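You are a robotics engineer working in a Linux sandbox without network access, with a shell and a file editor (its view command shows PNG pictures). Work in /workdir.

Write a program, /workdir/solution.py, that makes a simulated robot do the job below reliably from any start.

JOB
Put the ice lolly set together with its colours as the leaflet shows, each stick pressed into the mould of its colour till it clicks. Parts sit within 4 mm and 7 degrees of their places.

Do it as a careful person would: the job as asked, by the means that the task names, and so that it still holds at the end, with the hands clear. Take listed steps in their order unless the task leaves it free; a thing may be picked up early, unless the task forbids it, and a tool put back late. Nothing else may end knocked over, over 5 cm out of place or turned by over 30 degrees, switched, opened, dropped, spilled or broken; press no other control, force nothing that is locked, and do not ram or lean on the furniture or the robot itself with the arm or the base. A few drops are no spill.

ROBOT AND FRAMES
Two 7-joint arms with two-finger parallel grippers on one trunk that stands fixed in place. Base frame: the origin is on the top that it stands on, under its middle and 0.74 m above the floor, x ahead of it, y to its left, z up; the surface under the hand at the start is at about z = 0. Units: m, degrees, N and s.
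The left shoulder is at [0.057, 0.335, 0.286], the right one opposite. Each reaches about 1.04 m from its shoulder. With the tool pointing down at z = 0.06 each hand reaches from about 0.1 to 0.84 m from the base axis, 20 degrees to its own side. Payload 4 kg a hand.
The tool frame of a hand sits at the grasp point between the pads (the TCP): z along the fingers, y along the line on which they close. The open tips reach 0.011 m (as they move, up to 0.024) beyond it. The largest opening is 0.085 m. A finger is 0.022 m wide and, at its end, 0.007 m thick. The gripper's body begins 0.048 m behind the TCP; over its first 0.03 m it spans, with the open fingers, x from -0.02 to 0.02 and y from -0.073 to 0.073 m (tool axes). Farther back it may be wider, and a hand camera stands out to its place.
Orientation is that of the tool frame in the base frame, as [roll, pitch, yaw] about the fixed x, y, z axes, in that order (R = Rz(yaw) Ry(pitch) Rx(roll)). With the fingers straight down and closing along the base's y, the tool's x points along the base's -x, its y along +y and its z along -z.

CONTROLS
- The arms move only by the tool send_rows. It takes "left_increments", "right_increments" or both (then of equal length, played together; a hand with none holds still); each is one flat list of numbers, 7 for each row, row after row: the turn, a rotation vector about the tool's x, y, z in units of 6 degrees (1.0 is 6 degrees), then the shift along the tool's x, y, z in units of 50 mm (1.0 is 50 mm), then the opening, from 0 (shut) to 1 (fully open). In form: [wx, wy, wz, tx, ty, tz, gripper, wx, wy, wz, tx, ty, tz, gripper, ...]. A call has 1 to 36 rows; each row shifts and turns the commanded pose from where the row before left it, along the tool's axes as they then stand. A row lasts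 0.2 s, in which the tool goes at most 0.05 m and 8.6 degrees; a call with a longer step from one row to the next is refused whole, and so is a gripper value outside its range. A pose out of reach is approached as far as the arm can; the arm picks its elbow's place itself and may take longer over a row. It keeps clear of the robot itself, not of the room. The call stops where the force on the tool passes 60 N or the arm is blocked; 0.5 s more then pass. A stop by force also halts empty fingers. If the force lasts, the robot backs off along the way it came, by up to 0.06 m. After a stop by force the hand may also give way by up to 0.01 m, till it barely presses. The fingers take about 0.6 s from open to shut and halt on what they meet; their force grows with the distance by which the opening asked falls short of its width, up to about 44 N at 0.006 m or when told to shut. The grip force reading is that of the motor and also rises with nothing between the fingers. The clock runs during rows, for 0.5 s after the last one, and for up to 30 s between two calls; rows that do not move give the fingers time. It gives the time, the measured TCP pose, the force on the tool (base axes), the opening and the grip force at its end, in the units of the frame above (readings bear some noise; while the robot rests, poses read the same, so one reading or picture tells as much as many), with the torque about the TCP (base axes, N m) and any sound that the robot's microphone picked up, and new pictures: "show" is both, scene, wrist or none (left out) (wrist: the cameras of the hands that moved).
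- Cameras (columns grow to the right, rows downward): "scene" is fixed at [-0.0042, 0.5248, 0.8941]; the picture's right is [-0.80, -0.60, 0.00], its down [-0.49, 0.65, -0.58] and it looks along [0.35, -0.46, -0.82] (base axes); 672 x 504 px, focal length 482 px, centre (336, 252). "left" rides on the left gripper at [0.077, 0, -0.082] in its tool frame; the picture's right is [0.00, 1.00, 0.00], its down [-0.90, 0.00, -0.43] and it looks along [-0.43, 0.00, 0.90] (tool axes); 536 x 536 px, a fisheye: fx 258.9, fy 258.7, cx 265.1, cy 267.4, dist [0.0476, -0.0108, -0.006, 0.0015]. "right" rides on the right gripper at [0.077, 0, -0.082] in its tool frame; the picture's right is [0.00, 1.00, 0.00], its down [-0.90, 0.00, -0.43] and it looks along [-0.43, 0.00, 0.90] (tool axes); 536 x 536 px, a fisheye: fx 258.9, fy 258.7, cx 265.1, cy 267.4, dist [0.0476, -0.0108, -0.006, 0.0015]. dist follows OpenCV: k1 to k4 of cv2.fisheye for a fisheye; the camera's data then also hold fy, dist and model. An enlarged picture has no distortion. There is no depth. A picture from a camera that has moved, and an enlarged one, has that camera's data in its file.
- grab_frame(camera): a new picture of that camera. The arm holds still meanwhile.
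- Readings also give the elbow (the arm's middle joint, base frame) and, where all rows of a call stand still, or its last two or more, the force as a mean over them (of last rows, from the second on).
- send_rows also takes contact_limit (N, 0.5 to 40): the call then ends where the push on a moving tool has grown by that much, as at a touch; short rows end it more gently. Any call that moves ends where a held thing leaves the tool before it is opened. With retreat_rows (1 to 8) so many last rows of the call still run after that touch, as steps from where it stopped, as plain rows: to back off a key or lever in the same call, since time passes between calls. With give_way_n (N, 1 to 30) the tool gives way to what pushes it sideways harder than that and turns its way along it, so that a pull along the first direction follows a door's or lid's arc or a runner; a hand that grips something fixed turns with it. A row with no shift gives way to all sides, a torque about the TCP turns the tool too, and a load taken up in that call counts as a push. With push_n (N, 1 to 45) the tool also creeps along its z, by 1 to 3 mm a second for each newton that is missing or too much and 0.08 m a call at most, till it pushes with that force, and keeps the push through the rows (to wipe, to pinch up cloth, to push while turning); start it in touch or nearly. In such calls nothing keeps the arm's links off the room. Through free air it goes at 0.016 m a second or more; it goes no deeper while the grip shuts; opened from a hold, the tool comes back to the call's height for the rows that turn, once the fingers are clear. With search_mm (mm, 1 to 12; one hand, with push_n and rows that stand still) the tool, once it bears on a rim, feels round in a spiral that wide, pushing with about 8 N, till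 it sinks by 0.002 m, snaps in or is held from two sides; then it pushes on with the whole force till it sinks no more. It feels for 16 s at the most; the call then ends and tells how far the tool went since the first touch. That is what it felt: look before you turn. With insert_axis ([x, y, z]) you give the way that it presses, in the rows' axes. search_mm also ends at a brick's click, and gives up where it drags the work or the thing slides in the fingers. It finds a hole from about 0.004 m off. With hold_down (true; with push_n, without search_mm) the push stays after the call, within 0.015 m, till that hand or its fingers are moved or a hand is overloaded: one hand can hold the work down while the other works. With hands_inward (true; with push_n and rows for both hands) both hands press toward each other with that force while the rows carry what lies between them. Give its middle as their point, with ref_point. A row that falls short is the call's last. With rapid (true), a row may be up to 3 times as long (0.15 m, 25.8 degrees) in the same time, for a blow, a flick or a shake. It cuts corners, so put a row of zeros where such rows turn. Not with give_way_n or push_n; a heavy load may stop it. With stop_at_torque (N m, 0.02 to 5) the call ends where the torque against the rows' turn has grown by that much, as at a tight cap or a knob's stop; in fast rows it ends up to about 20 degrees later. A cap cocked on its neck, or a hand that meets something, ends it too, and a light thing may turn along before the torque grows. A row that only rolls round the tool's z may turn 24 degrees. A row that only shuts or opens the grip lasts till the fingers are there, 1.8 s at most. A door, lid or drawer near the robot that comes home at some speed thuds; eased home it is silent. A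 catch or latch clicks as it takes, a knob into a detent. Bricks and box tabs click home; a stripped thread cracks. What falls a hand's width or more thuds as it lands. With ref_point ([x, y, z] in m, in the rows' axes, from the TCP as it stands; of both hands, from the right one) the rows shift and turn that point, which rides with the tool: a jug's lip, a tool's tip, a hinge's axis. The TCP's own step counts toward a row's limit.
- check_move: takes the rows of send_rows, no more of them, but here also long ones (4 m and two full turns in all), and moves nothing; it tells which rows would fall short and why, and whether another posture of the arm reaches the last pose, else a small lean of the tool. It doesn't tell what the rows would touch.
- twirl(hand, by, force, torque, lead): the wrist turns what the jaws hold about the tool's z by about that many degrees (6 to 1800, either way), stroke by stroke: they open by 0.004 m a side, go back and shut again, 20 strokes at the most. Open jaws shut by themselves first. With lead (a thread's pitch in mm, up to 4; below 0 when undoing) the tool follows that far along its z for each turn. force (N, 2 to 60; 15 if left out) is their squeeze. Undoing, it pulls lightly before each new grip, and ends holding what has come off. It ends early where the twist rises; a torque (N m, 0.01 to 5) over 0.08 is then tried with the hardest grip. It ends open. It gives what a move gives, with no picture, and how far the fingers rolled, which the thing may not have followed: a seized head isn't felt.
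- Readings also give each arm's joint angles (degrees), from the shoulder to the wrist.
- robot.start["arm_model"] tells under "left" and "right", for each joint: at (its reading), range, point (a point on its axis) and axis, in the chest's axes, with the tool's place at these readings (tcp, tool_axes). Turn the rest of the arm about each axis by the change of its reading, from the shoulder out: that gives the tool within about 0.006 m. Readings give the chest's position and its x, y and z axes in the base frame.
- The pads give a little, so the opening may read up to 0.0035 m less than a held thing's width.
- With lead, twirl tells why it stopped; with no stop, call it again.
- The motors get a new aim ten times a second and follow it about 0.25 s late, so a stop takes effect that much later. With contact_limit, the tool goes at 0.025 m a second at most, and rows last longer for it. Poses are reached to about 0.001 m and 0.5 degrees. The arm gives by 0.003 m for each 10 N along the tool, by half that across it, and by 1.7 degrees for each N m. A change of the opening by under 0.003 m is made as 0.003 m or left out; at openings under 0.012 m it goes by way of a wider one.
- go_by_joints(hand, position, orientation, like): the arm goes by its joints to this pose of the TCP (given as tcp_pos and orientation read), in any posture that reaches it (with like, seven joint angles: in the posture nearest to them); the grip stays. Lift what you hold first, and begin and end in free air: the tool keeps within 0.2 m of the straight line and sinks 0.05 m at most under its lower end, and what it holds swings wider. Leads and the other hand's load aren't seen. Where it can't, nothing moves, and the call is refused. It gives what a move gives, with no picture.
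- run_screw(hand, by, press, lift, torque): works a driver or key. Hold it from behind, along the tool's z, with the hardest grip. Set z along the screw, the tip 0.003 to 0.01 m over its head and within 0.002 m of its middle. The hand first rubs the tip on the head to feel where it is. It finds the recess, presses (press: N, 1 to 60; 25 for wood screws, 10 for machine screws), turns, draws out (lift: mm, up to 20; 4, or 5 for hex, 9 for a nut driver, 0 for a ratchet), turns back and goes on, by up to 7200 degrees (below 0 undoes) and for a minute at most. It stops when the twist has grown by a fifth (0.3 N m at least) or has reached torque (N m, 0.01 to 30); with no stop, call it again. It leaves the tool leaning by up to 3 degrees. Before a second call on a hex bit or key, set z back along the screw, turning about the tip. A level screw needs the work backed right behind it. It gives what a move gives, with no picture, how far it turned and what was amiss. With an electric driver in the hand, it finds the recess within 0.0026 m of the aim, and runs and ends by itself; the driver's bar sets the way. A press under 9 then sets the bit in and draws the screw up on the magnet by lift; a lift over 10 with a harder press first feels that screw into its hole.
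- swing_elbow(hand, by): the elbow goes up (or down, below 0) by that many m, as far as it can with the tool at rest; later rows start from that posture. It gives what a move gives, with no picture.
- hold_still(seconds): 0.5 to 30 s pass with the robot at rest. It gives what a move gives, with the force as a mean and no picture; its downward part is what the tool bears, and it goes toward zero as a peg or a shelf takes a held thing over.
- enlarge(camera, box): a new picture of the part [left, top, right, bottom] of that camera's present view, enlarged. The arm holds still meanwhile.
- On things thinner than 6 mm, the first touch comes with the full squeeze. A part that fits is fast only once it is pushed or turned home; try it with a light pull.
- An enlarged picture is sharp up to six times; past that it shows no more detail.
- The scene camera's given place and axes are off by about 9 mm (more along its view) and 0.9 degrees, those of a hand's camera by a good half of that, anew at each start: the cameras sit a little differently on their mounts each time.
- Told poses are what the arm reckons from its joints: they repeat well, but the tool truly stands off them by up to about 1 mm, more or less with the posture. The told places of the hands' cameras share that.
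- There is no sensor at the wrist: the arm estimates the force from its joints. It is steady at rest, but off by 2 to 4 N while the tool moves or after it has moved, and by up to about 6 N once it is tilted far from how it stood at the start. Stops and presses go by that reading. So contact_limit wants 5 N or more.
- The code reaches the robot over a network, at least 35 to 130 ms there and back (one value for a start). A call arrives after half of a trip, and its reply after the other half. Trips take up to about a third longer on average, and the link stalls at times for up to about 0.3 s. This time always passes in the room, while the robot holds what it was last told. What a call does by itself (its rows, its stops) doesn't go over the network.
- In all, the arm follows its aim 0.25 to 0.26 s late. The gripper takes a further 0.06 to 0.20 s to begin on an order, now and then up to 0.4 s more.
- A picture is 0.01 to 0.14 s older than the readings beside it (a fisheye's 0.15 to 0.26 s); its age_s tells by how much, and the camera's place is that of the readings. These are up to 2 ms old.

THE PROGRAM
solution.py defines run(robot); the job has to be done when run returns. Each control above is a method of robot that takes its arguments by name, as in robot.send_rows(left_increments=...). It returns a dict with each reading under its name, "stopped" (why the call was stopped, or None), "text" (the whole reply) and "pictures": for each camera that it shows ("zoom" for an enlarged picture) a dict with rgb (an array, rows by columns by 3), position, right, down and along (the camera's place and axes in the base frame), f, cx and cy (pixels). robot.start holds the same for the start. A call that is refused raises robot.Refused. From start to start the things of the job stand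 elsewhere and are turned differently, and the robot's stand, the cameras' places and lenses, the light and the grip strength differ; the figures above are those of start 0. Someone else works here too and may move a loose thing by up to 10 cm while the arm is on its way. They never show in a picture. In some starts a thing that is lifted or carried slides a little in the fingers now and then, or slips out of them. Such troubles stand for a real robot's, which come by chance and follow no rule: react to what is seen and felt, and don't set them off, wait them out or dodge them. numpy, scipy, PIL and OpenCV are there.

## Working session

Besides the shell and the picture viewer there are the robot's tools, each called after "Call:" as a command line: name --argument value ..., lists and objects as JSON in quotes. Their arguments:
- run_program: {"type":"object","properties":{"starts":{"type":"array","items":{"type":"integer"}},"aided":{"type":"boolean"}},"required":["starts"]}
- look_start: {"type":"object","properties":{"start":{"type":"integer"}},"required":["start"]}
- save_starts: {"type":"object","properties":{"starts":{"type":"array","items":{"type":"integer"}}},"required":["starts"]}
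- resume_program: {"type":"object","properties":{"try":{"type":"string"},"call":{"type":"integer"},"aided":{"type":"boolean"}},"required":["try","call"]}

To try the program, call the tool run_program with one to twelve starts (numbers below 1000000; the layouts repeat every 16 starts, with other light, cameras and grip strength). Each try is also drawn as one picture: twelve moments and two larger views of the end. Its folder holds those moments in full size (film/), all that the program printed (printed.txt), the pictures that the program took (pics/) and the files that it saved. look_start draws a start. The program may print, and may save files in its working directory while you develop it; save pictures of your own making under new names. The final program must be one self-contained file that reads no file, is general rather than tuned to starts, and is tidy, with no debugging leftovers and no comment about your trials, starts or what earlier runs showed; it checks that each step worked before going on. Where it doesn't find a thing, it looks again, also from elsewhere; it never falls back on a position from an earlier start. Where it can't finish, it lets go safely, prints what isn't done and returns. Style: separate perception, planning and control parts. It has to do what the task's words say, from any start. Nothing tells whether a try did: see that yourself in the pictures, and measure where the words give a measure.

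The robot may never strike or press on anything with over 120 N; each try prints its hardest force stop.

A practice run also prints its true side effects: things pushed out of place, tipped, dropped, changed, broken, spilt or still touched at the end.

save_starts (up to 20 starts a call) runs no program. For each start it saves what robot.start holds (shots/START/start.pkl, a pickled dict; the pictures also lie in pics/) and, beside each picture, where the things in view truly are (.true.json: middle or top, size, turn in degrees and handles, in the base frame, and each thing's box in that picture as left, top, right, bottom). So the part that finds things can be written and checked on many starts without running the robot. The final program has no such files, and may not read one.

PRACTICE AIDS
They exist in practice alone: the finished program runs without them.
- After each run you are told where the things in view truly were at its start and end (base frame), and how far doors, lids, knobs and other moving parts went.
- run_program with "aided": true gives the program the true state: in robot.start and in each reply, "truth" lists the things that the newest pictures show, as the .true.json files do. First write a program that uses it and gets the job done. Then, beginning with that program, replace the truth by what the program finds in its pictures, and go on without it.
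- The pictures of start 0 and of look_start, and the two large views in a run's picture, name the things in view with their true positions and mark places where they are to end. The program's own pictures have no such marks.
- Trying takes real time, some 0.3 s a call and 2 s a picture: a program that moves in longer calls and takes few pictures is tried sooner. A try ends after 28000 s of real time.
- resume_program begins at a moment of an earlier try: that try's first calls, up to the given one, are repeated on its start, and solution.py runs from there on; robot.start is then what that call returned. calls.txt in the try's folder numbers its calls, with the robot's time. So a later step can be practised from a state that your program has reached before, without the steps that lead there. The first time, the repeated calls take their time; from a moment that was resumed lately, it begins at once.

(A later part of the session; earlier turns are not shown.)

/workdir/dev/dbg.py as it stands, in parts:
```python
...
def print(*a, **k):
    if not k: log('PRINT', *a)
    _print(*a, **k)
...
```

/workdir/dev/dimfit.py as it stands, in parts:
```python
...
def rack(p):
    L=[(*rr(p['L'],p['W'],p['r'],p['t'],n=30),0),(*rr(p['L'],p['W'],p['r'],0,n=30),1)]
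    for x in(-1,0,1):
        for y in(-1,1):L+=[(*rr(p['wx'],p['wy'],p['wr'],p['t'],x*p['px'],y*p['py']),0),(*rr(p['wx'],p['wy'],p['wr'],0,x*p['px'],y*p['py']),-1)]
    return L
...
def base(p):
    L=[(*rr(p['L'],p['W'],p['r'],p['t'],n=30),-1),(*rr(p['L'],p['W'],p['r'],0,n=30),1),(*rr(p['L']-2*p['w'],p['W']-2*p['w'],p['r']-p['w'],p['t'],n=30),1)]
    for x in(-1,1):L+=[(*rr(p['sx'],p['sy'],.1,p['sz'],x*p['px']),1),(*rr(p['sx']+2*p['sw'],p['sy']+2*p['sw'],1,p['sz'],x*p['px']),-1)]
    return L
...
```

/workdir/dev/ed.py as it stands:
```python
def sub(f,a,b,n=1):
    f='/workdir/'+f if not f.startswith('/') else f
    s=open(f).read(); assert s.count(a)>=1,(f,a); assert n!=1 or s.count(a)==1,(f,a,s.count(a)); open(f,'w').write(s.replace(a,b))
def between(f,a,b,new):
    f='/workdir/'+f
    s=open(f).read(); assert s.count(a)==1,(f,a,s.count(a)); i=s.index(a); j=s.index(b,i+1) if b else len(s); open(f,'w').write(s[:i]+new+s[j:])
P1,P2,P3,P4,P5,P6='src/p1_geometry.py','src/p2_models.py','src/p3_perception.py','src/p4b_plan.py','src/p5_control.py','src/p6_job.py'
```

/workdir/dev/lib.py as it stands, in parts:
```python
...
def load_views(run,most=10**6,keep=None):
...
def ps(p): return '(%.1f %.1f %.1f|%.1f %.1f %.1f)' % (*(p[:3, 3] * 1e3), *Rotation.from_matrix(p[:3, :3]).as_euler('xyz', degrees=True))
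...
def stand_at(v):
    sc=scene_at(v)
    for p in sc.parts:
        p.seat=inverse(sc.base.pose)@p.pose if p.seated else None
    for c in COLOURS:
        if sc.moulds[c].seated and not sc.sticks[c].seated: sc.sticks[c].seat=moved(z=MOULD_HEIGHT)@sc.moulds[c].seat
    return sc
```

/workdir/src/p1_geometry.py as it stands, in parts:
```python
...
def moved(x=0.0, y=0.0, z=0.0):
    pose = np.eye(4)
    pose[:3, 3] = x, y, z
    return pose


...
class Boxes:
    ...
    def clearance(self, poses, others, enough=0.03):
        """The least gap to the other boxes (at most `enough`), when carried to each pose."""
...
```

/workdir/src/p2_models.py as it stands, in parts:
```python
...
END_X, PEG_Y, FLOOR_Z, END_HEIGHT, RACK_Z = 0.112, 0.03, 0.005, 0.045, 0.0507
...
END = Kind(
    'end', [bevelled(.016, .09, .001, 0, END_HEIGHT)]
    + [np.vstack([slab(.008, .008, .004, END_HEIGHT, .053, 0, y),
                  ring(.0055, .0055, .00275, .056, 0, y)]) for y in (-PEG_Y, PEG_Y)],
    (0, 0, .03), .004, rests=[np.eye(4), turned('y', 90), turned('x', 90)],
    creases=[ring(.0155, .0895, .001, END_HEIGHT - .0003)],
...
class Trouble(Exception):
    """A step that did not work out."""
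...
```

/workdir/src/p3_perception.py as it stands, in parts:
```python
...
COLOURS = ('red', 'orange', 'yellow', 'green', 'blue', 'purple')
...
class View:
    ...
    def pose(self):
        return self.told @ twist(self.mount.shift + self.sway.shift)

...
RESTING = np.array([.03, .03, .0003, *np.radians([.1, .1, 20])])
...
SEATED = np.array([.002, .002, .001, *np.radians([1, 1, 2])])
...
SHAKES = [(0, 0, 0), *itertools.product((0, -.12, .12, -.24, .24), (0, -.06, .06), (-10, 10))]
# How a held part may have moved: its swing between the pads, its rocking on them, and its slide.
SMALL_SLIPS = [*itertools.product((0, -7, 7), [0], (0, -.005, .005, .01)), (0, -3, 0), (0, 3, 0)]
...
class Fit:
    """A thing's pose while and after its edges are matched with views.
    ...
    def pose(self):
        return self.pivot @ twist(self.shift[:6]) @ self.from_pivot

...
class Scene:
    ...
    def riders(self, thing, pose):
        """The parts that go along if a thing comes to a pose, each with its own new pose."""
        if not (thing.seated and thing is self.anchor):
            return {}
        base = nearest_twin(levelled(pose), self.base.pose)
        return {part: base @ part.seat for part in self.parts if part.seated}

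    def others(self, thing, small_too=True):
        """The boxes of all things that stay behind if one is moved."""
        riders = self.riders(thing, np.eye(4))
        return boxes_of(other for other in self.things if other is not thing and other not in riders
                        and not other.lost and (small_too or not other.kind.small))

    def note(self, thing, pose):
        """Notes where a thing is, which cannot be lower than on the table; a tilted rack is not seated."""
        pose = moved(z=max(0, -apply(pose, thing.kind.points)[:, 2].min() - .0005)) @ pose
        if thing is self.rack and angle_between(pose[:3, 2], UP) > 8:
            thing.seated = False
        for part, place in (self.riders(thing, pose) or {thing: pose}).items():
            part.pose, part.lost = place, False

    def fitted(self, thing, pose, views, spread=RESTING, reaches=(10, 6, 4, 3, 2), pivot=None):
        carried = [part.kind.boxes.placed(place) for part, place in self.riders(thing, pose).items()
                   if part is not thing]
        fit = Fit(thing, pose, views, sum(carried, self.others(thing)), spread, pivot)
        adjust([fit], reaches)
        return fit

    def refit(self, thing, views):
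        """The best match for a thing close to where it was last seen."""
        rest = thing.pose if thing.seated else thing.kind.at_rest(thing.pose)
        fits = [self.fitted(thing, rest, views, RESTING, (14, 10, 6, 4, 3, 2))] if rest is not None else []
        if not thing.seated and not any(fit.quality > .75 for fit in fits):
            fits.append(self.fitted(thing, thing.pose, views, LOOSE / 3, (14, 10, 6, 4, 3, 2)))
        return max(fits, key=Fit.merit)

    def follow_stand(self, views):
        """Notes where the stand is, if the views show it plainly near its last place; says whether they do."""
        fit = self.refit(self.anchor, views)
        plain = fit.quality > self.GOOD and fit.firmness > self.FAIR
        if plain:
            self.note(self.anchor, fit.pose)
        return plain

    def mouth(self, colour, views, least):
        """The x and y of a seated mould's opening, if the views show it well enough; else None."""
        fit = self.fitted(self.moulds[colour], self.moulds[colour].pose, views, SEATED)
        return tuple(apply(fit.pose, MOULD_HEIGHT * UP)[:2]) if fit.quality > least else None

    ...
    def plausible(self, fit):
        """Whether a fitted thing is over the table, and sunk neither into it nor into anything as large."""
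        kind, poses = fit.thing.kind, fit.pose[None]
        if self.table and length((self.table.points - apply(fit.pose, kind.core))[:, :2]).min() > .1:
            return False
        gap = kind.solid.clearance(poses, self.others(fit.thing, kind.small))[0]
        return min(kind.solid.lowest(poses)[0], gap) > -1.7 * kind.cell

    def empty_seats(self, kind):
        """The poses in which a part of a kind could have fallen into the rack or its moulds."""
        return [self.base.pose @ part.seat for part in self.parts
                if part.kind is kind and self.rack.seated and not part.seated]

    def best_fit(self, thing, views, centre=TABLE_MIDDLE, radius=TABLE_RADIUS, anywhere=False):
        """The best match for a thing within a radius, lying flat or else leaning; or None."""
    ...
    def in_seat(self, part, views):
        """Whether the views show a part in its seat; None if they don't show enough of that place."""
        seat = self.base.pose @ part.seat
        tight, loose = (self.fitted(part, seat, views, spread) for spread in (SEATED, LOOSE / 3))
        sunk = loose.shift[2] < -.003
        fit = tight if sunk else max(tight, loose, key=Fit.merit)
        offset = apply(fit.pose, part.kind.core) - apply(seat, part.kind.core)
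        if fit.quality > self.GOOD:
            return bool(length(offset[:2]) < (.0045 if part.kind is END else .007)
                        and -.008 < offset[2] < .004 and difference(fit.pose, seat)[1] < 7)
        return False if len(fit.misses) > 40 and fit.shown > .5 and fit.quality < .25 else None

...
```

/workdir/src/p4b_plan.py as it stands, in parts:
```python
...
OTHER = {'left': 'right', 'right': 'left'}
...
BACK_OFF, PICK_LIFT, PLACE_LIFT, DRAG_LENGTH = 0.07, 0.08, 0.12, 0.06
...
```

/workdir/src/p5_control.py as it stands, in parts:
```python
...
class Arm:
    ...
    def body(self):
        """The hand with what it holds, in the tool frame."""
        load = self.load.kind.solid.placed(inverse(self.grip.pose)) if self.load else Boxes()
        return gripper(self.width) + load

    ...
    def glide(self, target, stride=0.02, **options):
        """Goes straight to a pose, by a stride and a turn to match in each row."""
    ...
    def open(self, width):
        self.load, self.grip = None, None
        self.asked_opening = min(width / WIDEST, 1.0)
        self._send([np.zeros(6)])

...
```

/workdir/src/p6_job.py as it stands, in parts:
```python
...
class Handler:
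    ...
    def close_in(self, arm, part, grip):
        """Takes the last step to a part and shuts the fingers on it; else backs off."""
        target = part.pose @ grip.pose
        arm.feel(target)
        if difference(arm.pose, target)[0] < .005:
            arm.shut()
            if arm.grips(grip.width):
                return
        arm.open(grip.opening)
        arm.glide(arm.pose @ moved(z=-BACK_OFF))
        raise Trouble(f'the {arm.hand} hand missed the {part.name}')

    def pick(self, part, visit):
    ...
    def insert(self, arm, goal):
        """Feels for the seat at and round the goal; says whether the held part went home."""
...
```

View /tmp/m.png

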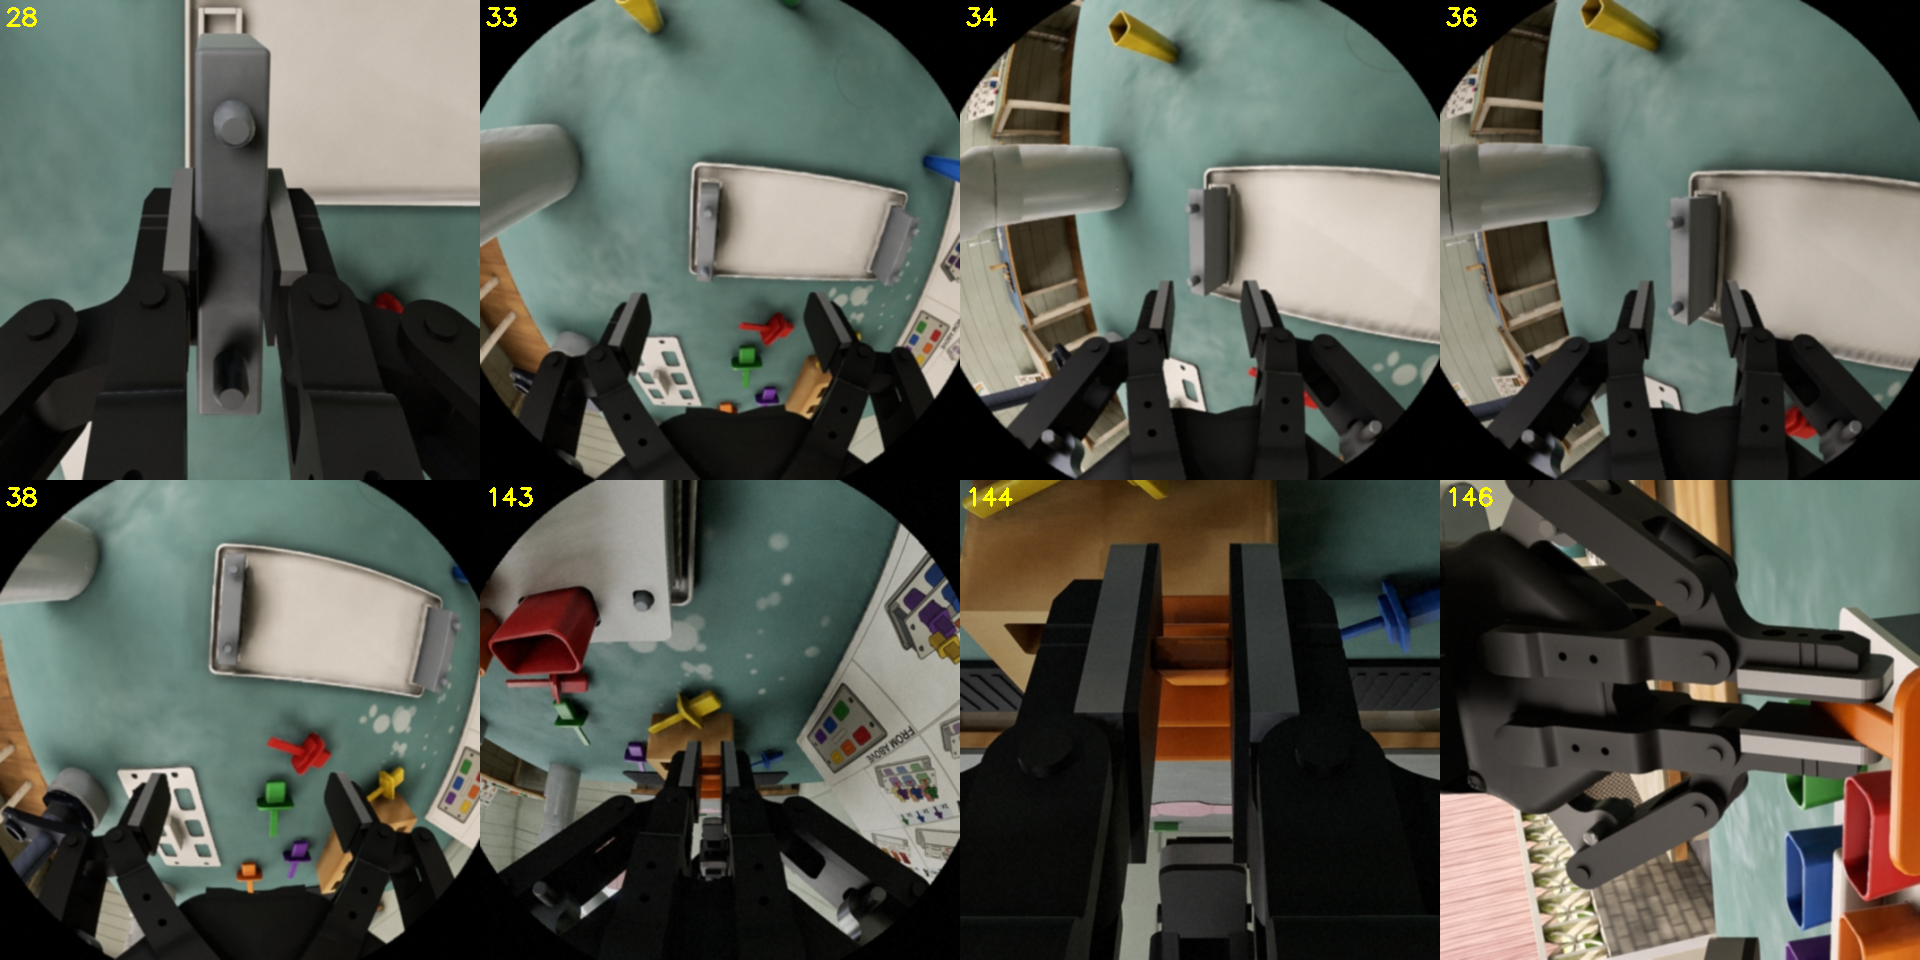

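```bash
cd /workdir; cat > /tmp/e1.py <<'E'
exec(open('/workdir/dev/ed.py').read())
between(P3,'    def follow_stand(self, views):','    def mouth(self, colour','''    def backing(self, fit):
        """How well the coloured parts match if the stand is where a fit of its anchor has it."""
        fits = [self.fitted(part, place, fit.views, SEATED, (3, 2))
                for part, place in self.riders(fit.thing, fit.pose).items() if part.colour in COLOURS]
        return sum(other.quality * len(other.misses) for other in fits) / sum((len(other.misses) for other in fits), 1)

    def follow_stand(self, views):
        """Notes where the stand is, if the views show it plainly near its last place; says whether they do."""
        anchor = self.anchor
        fit = self.refit(anchor, views)
        if fit.quality < .8:
            # The edges of rack and base run side by side, and a wide search may take one for the other.
            near = [self.fitted(anchor, anchor.pose @ moved(*offset), views, RESTING, (4, 3, 2, 2))
                    for offset in STAND_SHIFTS]
            fit = max([fit, *near], key=lambda fit: fit.quality + self.backing(fit))
        plain = fit.quality > self.GOOD and fit.firmness > self.FAIR
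        if plain:
            self.note(anchor, fit.pose)
        return plain

''')
sub(P3,'''# How a held part may have moved''','''# How far the stand may have been nudged along and across itself since it was last seen.
STAND_SHIFTS = [(0, 0), (-.004, 0), (.004, 0), (-.008, 0), (.008, 0), (0, -.003), (0, .003)]
# How a held part may have moved''')
sub(P3,'''could have fallen into the rack or its moulds."""
        return [self.base.pose @ part.seat for part in self.parts
                if part.kind is kind and self.rack.seated and not part.seated]''','''could have fallen into a place on the stand."""
        return [self.base.pose @ part.seat for part in self.parts
                if part.kind is kind and self.base.seated and not part.seated]''')
sub(P3,"fit = tight if sunk else max(tight, loose, key=Fit.merit)","fit = loose if loose.quality > tight.quality + .12 and not sunk else tight")
sub(P6,'''        arm.glide(arm.pose @ moved(z=-BACK_OFF))
        raise Trouble(f'the {arm.hand} hand missed''','''        arm.glide(arm.pose @ moved(z=-BACK_OFF))
        part.lost = self.body.arms[OTHER[arm.hand]].load is not part
        raise Trouble(f'the {arm.hand} hand missed''')
E
cat dev/ed.py; python /tmp/e1.py; cat > /tmp/t52.py <<'E'
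import sys;sys.path.insert(0,'/workdir/dev')
from lib import *
V=load_views('026_start65',61,keep=lambda n,d:n in (29,30,31,32,33,38,39,45,46,49,50,53,54,60,61))
for ns in ((29,30,31),(29,30,31,32,33),(38,39),(45,46),(49,50),(53,54),(60,61)):
    views=[V[n] for n in ns];sc=stand_at(views[-1]);e=sc.named['first end']
    sc.rack.seat=moved(z=RACK_Z);s=sc.named['second end'].seat;e.seat=moved(-s[0,3],0,FLOOR_Z);e.pose=None;e.lost=True
    seat=sc.base.pose@e.seat
    f=sc.fitted(e,seat,views,RESTING,(10,6,4,3,2));print(ns,'seat fit q%.2f f%.2f'%(f.quality,f.firmness),ps(f.pose),sc.plausible(f),END.small,END.cell,END.solid.clearance(f.pose[None],sc.others(e,True))*1e3,sc.in_seat(e,views))
    f=sc.best_fit(e,views,centre=seat[:3,3],radius=.16,anywhere=True);print('   best q%.2f f%.2f'%(f.quality,f.firmness),ps(f.pose))
E
OMP_NUM_THREADS=1 python /tmp/t52.py; sed -n 1,178p src/p2_models.py
```

```text
def sub(f,a,b,n=1):
    f='/workdir/'+f if not f.startswith('/') else f
    s=open(f).read(); assert s.count(a)>=1,(f,a); assert n!=1 or s.count(a)==1,(f,a,s.count(a)); open(f,'w').write(s.replace(a,b))
def between(f,a,b,new):
    f='/workdir/'+f
    s=open(f).read(); assert s.count(a)==1,(f,a,s.count(a)); i=s.index(a); j=s.index(b,i+1) if b else len(s); open(f,'w').write(s[:i]+new+s[j:])
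P1,P2,P3,P4,P5,P6='src/p1_geometry.py','src/p2_models.py','src/p3_perception.py','src/p4b_plan.py','src/p5_control.py','src/p6_job.py'
(29, 30, 31) seat fit q0.83 f0.90 (249.1 250.1 5.2|-0.0 -0.0 175.4) False True 0.004 [-9.8] True
   best q0.53 f0.45 (249.4 250.4 15.8|-0.0 0.0 176.2)
(29, 30, 31, 32, 33) seat fit q0.73 f0.73 (248.3 250.4 4.9|0.0 0.0 175.7) False True 0.004 [-10.1] True
   best q0.54 f0.48 (266.3 246.6 60.4|-180.0 40.0 -4.5)
(38, 39) seat fit q0.77 f0.77 (248.0 250.2 4.6|-0.0 0.0 175.3) False True 0.004 [-10.4] True
   best q0.58 f0.41 (248.3 246.6 15.7|-0.0 0.0 175.2)
(45, 46) seat fit q0.52 f0.94 (249.6 250.2 5.1|-0.0 -0.0 175.4) False True 0.004 [-9.9] True
   best q0.58 f0.52 (276.1 242.8 69.9|-177.9 45.8 -3.8)
(49, 50) seat fit q0.81 f0.90 (247.3 249.4 4.8|0.0 0.0 175.6) False True 0.004 [-10.2] True
   best q0.62 f0.59 (262.3 244.8 58.0|179.1 35.7 -4.6)
(53, 54) seat fit q0.79 f0.83 (247.8 250.2 4.8|-0.0 0.0 175.5) False True 0.004 [-10.2] True
   best q0.58 f0.43 (248.4 245.2 15.8|0.0 0.0 175.2)
(60, 61) seat fit q0.78 f0.89 (249.2 250.4 5.1|-0.0 0.0 175.7) False True 0.004 [-9.9] True
   best q0.62 f0.52 (247.6 253.0 15.9|-0.0 0.0 175.3)


# ======================================================================================
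# Models of the parts and of the robot
# ======================================================================================

# Where a part can be pinched: the middle of the pads, the line on which they close, the width
# there, how far the finger tips may pass that middle, how much less it is liked, and by which
# angles the pads may stand askew.
Pinch = namedtuple('Pinch', 'point axis width depths penalty skews', defaults=[(0,)])
X_AXIS, Y_AXIS, Z_AXIS = np.eye(3)


def ring(size_x, size_y, radius, z, x=0.0, y=0.0):
    """The outline of a level rounded rectangle, anticlockwise."""
    angles = np.radians(np.add.outer([0, 90, 180, 270], [0, 30, 60, 90]))
    sides = np.array([[1, 1], [-1, 1], [-1, -1], [1, -1]])
    centres = sides * [size_x / 2 - radius, size_y / 2 - radius] + [x, y]
    flat = centres[:, None] + radius * np.stack([np.cos(angles), np.sin(angles)], axis=-1)
    return np.column_stack([flat.reshape(-1, 2), np.full(16, z)])


def slab(size_x, size_y, radius, bottom, top, x=0.0, y=0.0):
    return np.vstack([ring(size_x, size_y, radius, z, x, y) for z in (bottom, top)])


def bevelled(size_x, size_y, radius, bottom, top, x=0.0, bevel=.0005):
    """A slab with its upper and lower edges taken off."""
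    return np.vstack([slab(size_x, size_y, radius, bottom + bevel, top - bevel, x),
                      slab(size_x - 2 * bevel, size_y - 2 * bevel, radius - bevel, bottom, top, x)])


def bounding(hulls):
    return sum((box(*np.column_stack([hull.min(0), hull.max(0)])) for hull in hulls), Boxes())


def grating(size_x, size_y, top, hole_x, hole_y, radius, pitch_x, pitch_y):
    """The boxes of a plate with two rows of three holes, and the rims of those holes."""
    xs, ys = (-pitch_x, 0, pitch_x), (-pitch_y, pitch_y)

    def bars(size, hole, middles):
        return np.reshape([-size / 2, *np.add.outer(middles, (-hole / 2, hole / 2)).ravel(), size / 2], (-1, 2))

    boxes = ([box(bar, (-size_y / 2, size_y / 2), (0, top)) for bar in bars(size_x, hole_x, xs)]
             + [box((-size_x / 2, size_x / 2), bar, (0, top)) for bar in bars(size_y, hole_y, ys)])
    return sum(boxes, Boxes()), [ring(hole_x, hole_y, radius, top, x, y) for x in xs for y in ys]


class Kind:
    """The shape of a part: convex hulls, the rims of its openings, and how it can lie."""

    def __init__(self, name, hulls, core, cell, *, boxes=None, rims=(), rim_depth=0.0, creases=(),
                 lips=(), rests=(np.eye(4),), pinches=(), backing=Boxes()):
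        self.name, self.hulls, self.rims, self.pinches = name, hulls, rims, pinches
        self.core, self.cell, self.rim_depth, self.creases = np.array(core), cell, rim_depth, creases
        self.lips, self.small = lips, cell < .005
        self.solid = boxes or bounding(hulls)
        self.boxes = self.solid + backing
        self.points = np.vstack(hulls)
        self.radius = length(self.points - self.core).max()
        self.flip = moved(z=self.points[:, 2].min() + self.points[:, 2].max()) @ turned('x', 180)
        leans = [turned(axis, angle) for axis in 'xy' for angle in (40, 140) if self.small]
        self.attitudes = [moved(z=-apply(turn, self.points)[:, 2].min()) @ turn for turn in (*rests, *leans)]
        self.rests = self.attitudes[:len(rests)]

    def at_rest(self, pose):
        """The way of lying on the table that a pose is close to, or None."""
        for rest in (rest @ twin for rest in self.rests for twin in (np.eye(4), HALF_TURN)):
            lying = turned('z', heading(pose @ inverse(rest))) @ rest
            offset = apply(pose, self.core) - apply(lying, self.core)
            if angle_between(pose[2, :3], rest[2, :3]) < 7 and abs(offset[2]) < .0045:
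                return moved(*offset[:2]) @ lying
        return None


END_X, PEG_Y, FLOOR_Z, END_HEIGHT, RACK_Z = 0.112, 0.03, 0.005, 0.045, 0.0507
MOULD_X, MOULD_Y, MOULD_HEIGHT = 0.066, 0.033, 0.08

BASE_HALF = (box((-.131, .131), (.061, .064), (0, .01)) + box((.128, .131), (-.064, .064), (0, .01))
             + box((END_X - .0116, END_X + .0116), (-.0486, .0486), (0, .015)))
BASE = Kind(
    'base', [slab(.262, .128, .007, 0, .010)]
    + [bevelled(.0232, .0972, .001, FLOOR_Z, .015, x) for x in (-END_X, END_X)], (0, 0, .005), .008,
    boxes=box((-.131, .131), (-.064, .064), (0, FLOOR_Z)) + BASE_HALF + BASE_HALF.placed(HALF_TURN),
    rims=[ring(.0172, .0912, .0003, .015, x) for x in (-END_X, END_X)])

END = Kind(
    'end', [bevelled(.016, .09, .001, 0, END_HEIGHT)]
    + [np.vstack([slab(.008, .008, .004, END_HEIGHT, .053, 0, y),
                  ring(.0055, .0055, .00275, .056, 0, y)]) for y in (-PEG_Y, PEG_Y)],
    (0, 0, .03), .004, rests=[np.eye(4), turned('y', 90), turned('x', 90)],
    creases=[ring(.0155, .0895, .001, END_HEIGHT - .0003)],
    pinches=[Pinch((0, 0, .033), X_AXIS, .016, [.011], 0)]
    + [Pinch((0, y, .033), X_AXIS, .016, [.011], 1.5) for y in (-.03, .03)]
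    + [Pinch((0, y, .0225), Z_AXIS, END_HEIGHT, [.005], 1) for y in (-.011, .011)])

RACK_PLATE, RACK_WINDOWS = grating(.246, .112, .005, .045, .025, .006, MOULD_X, MOULD_Y)
RACK = Kind(
    'rack', [slab(.246, .112, .006, 0, .005), slab(.07, .012, .002, .005, .0265)], (0, 0, .004), .006,
    boxes=RACK_PLATE + box((-.035, .035), (-.006, .006), (0, .027)), rims=RACK_WINDOWS, rim_depth=.005,
    pinches=[Pinch((0, 0, .018), Y_AXIS, .012, [.010, .006], 0)])

MOULD = Kind(
    'mould', [np.vstack([ring(.028, .008, .001, 0), ring(.0352, .0152, .0045, .0015),
                         ring(.0385, .0185, .006, .005), ring(.046, .026, .007, MOULD_HEIGHT)])],
    (0, 0, .06), .004, rims=[ring(.042, .022, .005, MOULD_HEIGHT)], lips=[ring(.044, .024, .006, MOULD_HEIGHT)],
    creases=[ring(.0457, .0257, .007, MOULD_HEIGHT - .0002)],
    boxes=box((-.023, .023), (-.013, .013), (.04, .08)) + box((-.021, .021), (-.011, .011), (0, .04)),
    rests=[np.eye(4), turned('x', 87), turned('y', 87), turned('x', 180)],
    pinches=[Pinch((0, 0, .069), Y_AXIS, .0255, [.008], 0),
             Pinch((0, 0, .069), X_AXIS, .0455, [.008], .5),
             Pinch((0, 0, .018), Y_AXIS, .021, [.008], 1),
             Pinch((0, 0, .018), X_AXIS, .041, [.007], 1)])

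STICK = Kind(
    'stick', [np.vstack([slab(.026, .012, .0037, .004, .0335), ring(.022, .008, .002, .036)]),
              slab(.05, .03, .007, 0, .004), slab(.039, .019, .006, -.005, .001),
              slab(.011, .004, .001, -.056, 0)], (0, 0, .012), .004,
    rests=[turned('x', 106), turned('x', 77), turned('y', 110), turned('y', 71), np.eye(4),
           turned('x', 180)],
    pinches=[Pinch((0, 0, .020), Y_AXIS, .012, [.012], 0),
             Pinch((0, 0, .022), X_AXIS, .026, [.010], 2),
             Pinch((0, 0, -.036), X_AXIS, .011, [.009, .005], 0, (0, -14, 14, -24, 24)),
             Pinch((0, 0, -.048), X_AXIS, .011, [.009, .005], 1, (0, -14, 14, -24, 24)),
             Pinch((0, 0, -.036), Y_AXIS, .004, [.009, .005], 1),
             Pinch((0, 0, -.003), X_AXIS, .05, [.008], 3)]
    + [Pinch((x, 0, -.0005), Z_AXIS, .009, [.007, .003], 4, (0, -14, 14)) for x in (-.027, .027)])

BLOCK_BODY, BLOCK_HOLES = grating(.212, .108, .062, .04, .02, .003, .072, .029)
BLOCK = Kind('draining block', [slab(.212, .108, .004, 0, .062)], (0, 0, .05), .008,
             boxes=BLOCK_BODY, rims=BLOCK_HOLES)

# The leaflet's frame: at the middle of its lower edge, x to the reader's right, y away from them.
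# It is a tent card with its back to the wall.
LEAFLET_WIDTH, LEAFLET_LENGTH, LEAFLET_LEAN = 0.42, 0.30, turned('x', -29.5)
LEAFLET_FACE = box((-LEAFLET_WIDTH / 2, LEAFLET_WIDTH / 2), (0, .002), (0, LEAFLET_LENGTH))
LEAFLET = Kind(
    'leaflet', LEAFLET_FACE.placed(LEAFLET_LEAN).corners(), apply(LEAFLET_LEAN, (0, 0, .04)), .016,
    boxes=LEAFLET_FACE.placed(LEAFLET_LEAN),
    backing=box((-.2, .2), (0, .07), (0, LEAFLET_LENGTH)).placed(LEAFLET_LEAN)
    + box((-.2, .2), (.08, .17), (0, .14)) + box((-2, 2), (.21, 1), (0, 2)))
# Points on its lower part, and points round that part, where the table shows rather than the wall.
LEAFLET_PROBES = (
    apply(LEAFLET_LEAN, [(x, 0, up) for x in np.linspace(-.2, .2, 15) for up in (.015, .04, .08, .12)]),
    np.array([(x, y, 0) for x in np.linspace(-.21, .21, 15) for y in (-.012, -.028)]
             + [apply(LEAFLET_LEAN, (side * x, 0, up))
                for side in (-1, 1) for x in (.222, .238, .255) for up in (.01, .025, .04, .06, .08)]))
# The middles of the six colour patches in its picture from above: back row first, from the left.
KEY_PATCHES = apply(LEAFLET_LEAN, [(x, 0, up) for up in (.0635, .028) for x in (.066, .1015, .137)])

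# The arms' columns and the mast between them.
STAND = (box((.01, .11), (.28, .38), (0, .33)) + box((.01, .11), (-.38, -.28), (0, .33))
         + sum((box((-x, x), (-y, y), (0, .07)) for x, y in ((.05, .026), (.04, .04), (.026, .05))), Boxes())
         + box((-.12, .072), (-.028, .028), (.06, .097))
         + box((-.022, .022), (-.022, .022), (0, 1.2)).placed(moved(0, 0, .09) @ turned('y', -13)))
CAMERA_PLACE = np.array([0.077, 0.0, -0.082])
WIDEST = 0.085


def finger_reach(width):
    """How far the finger tips stand beyond the TCP at an opening."""
    return math.sqrt(.05715 ** 2 - (width / 2 - .0049) ** 2) - .0329


def gripper(width):
    """The hand with its cameras, in the tool frame."""
    tip, half = finger_reach(width), width / 2
    finger = (box((-.011, .011), (half, half + .007), (tip - .038, tip))
              + box((-.011, .011), (half + .005, half + .013), (tip - .038, tip - .006))
              + box((-.016, .016), (half, half + .033), (tip - .058, tip - .038))
              + box((-.019, .019), (.01, .062 + .14 * width), (-.1, tip - .056)))
    return (finger + finger.placed(HALF_TURN) + box((-.02, .02), (-.042, .042), (-.1, -.048))
            + box((-.043, .043), (-.043, .043), (-.17, -.1))
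            + box((.04, .1), (-.016, .016), (-.118, -.08))
            + box((-.056, -.03), (-.02, .02), (-.12, -.083))
            + box((0, .082), (-.046, .046), (-.168, -.14)))
```

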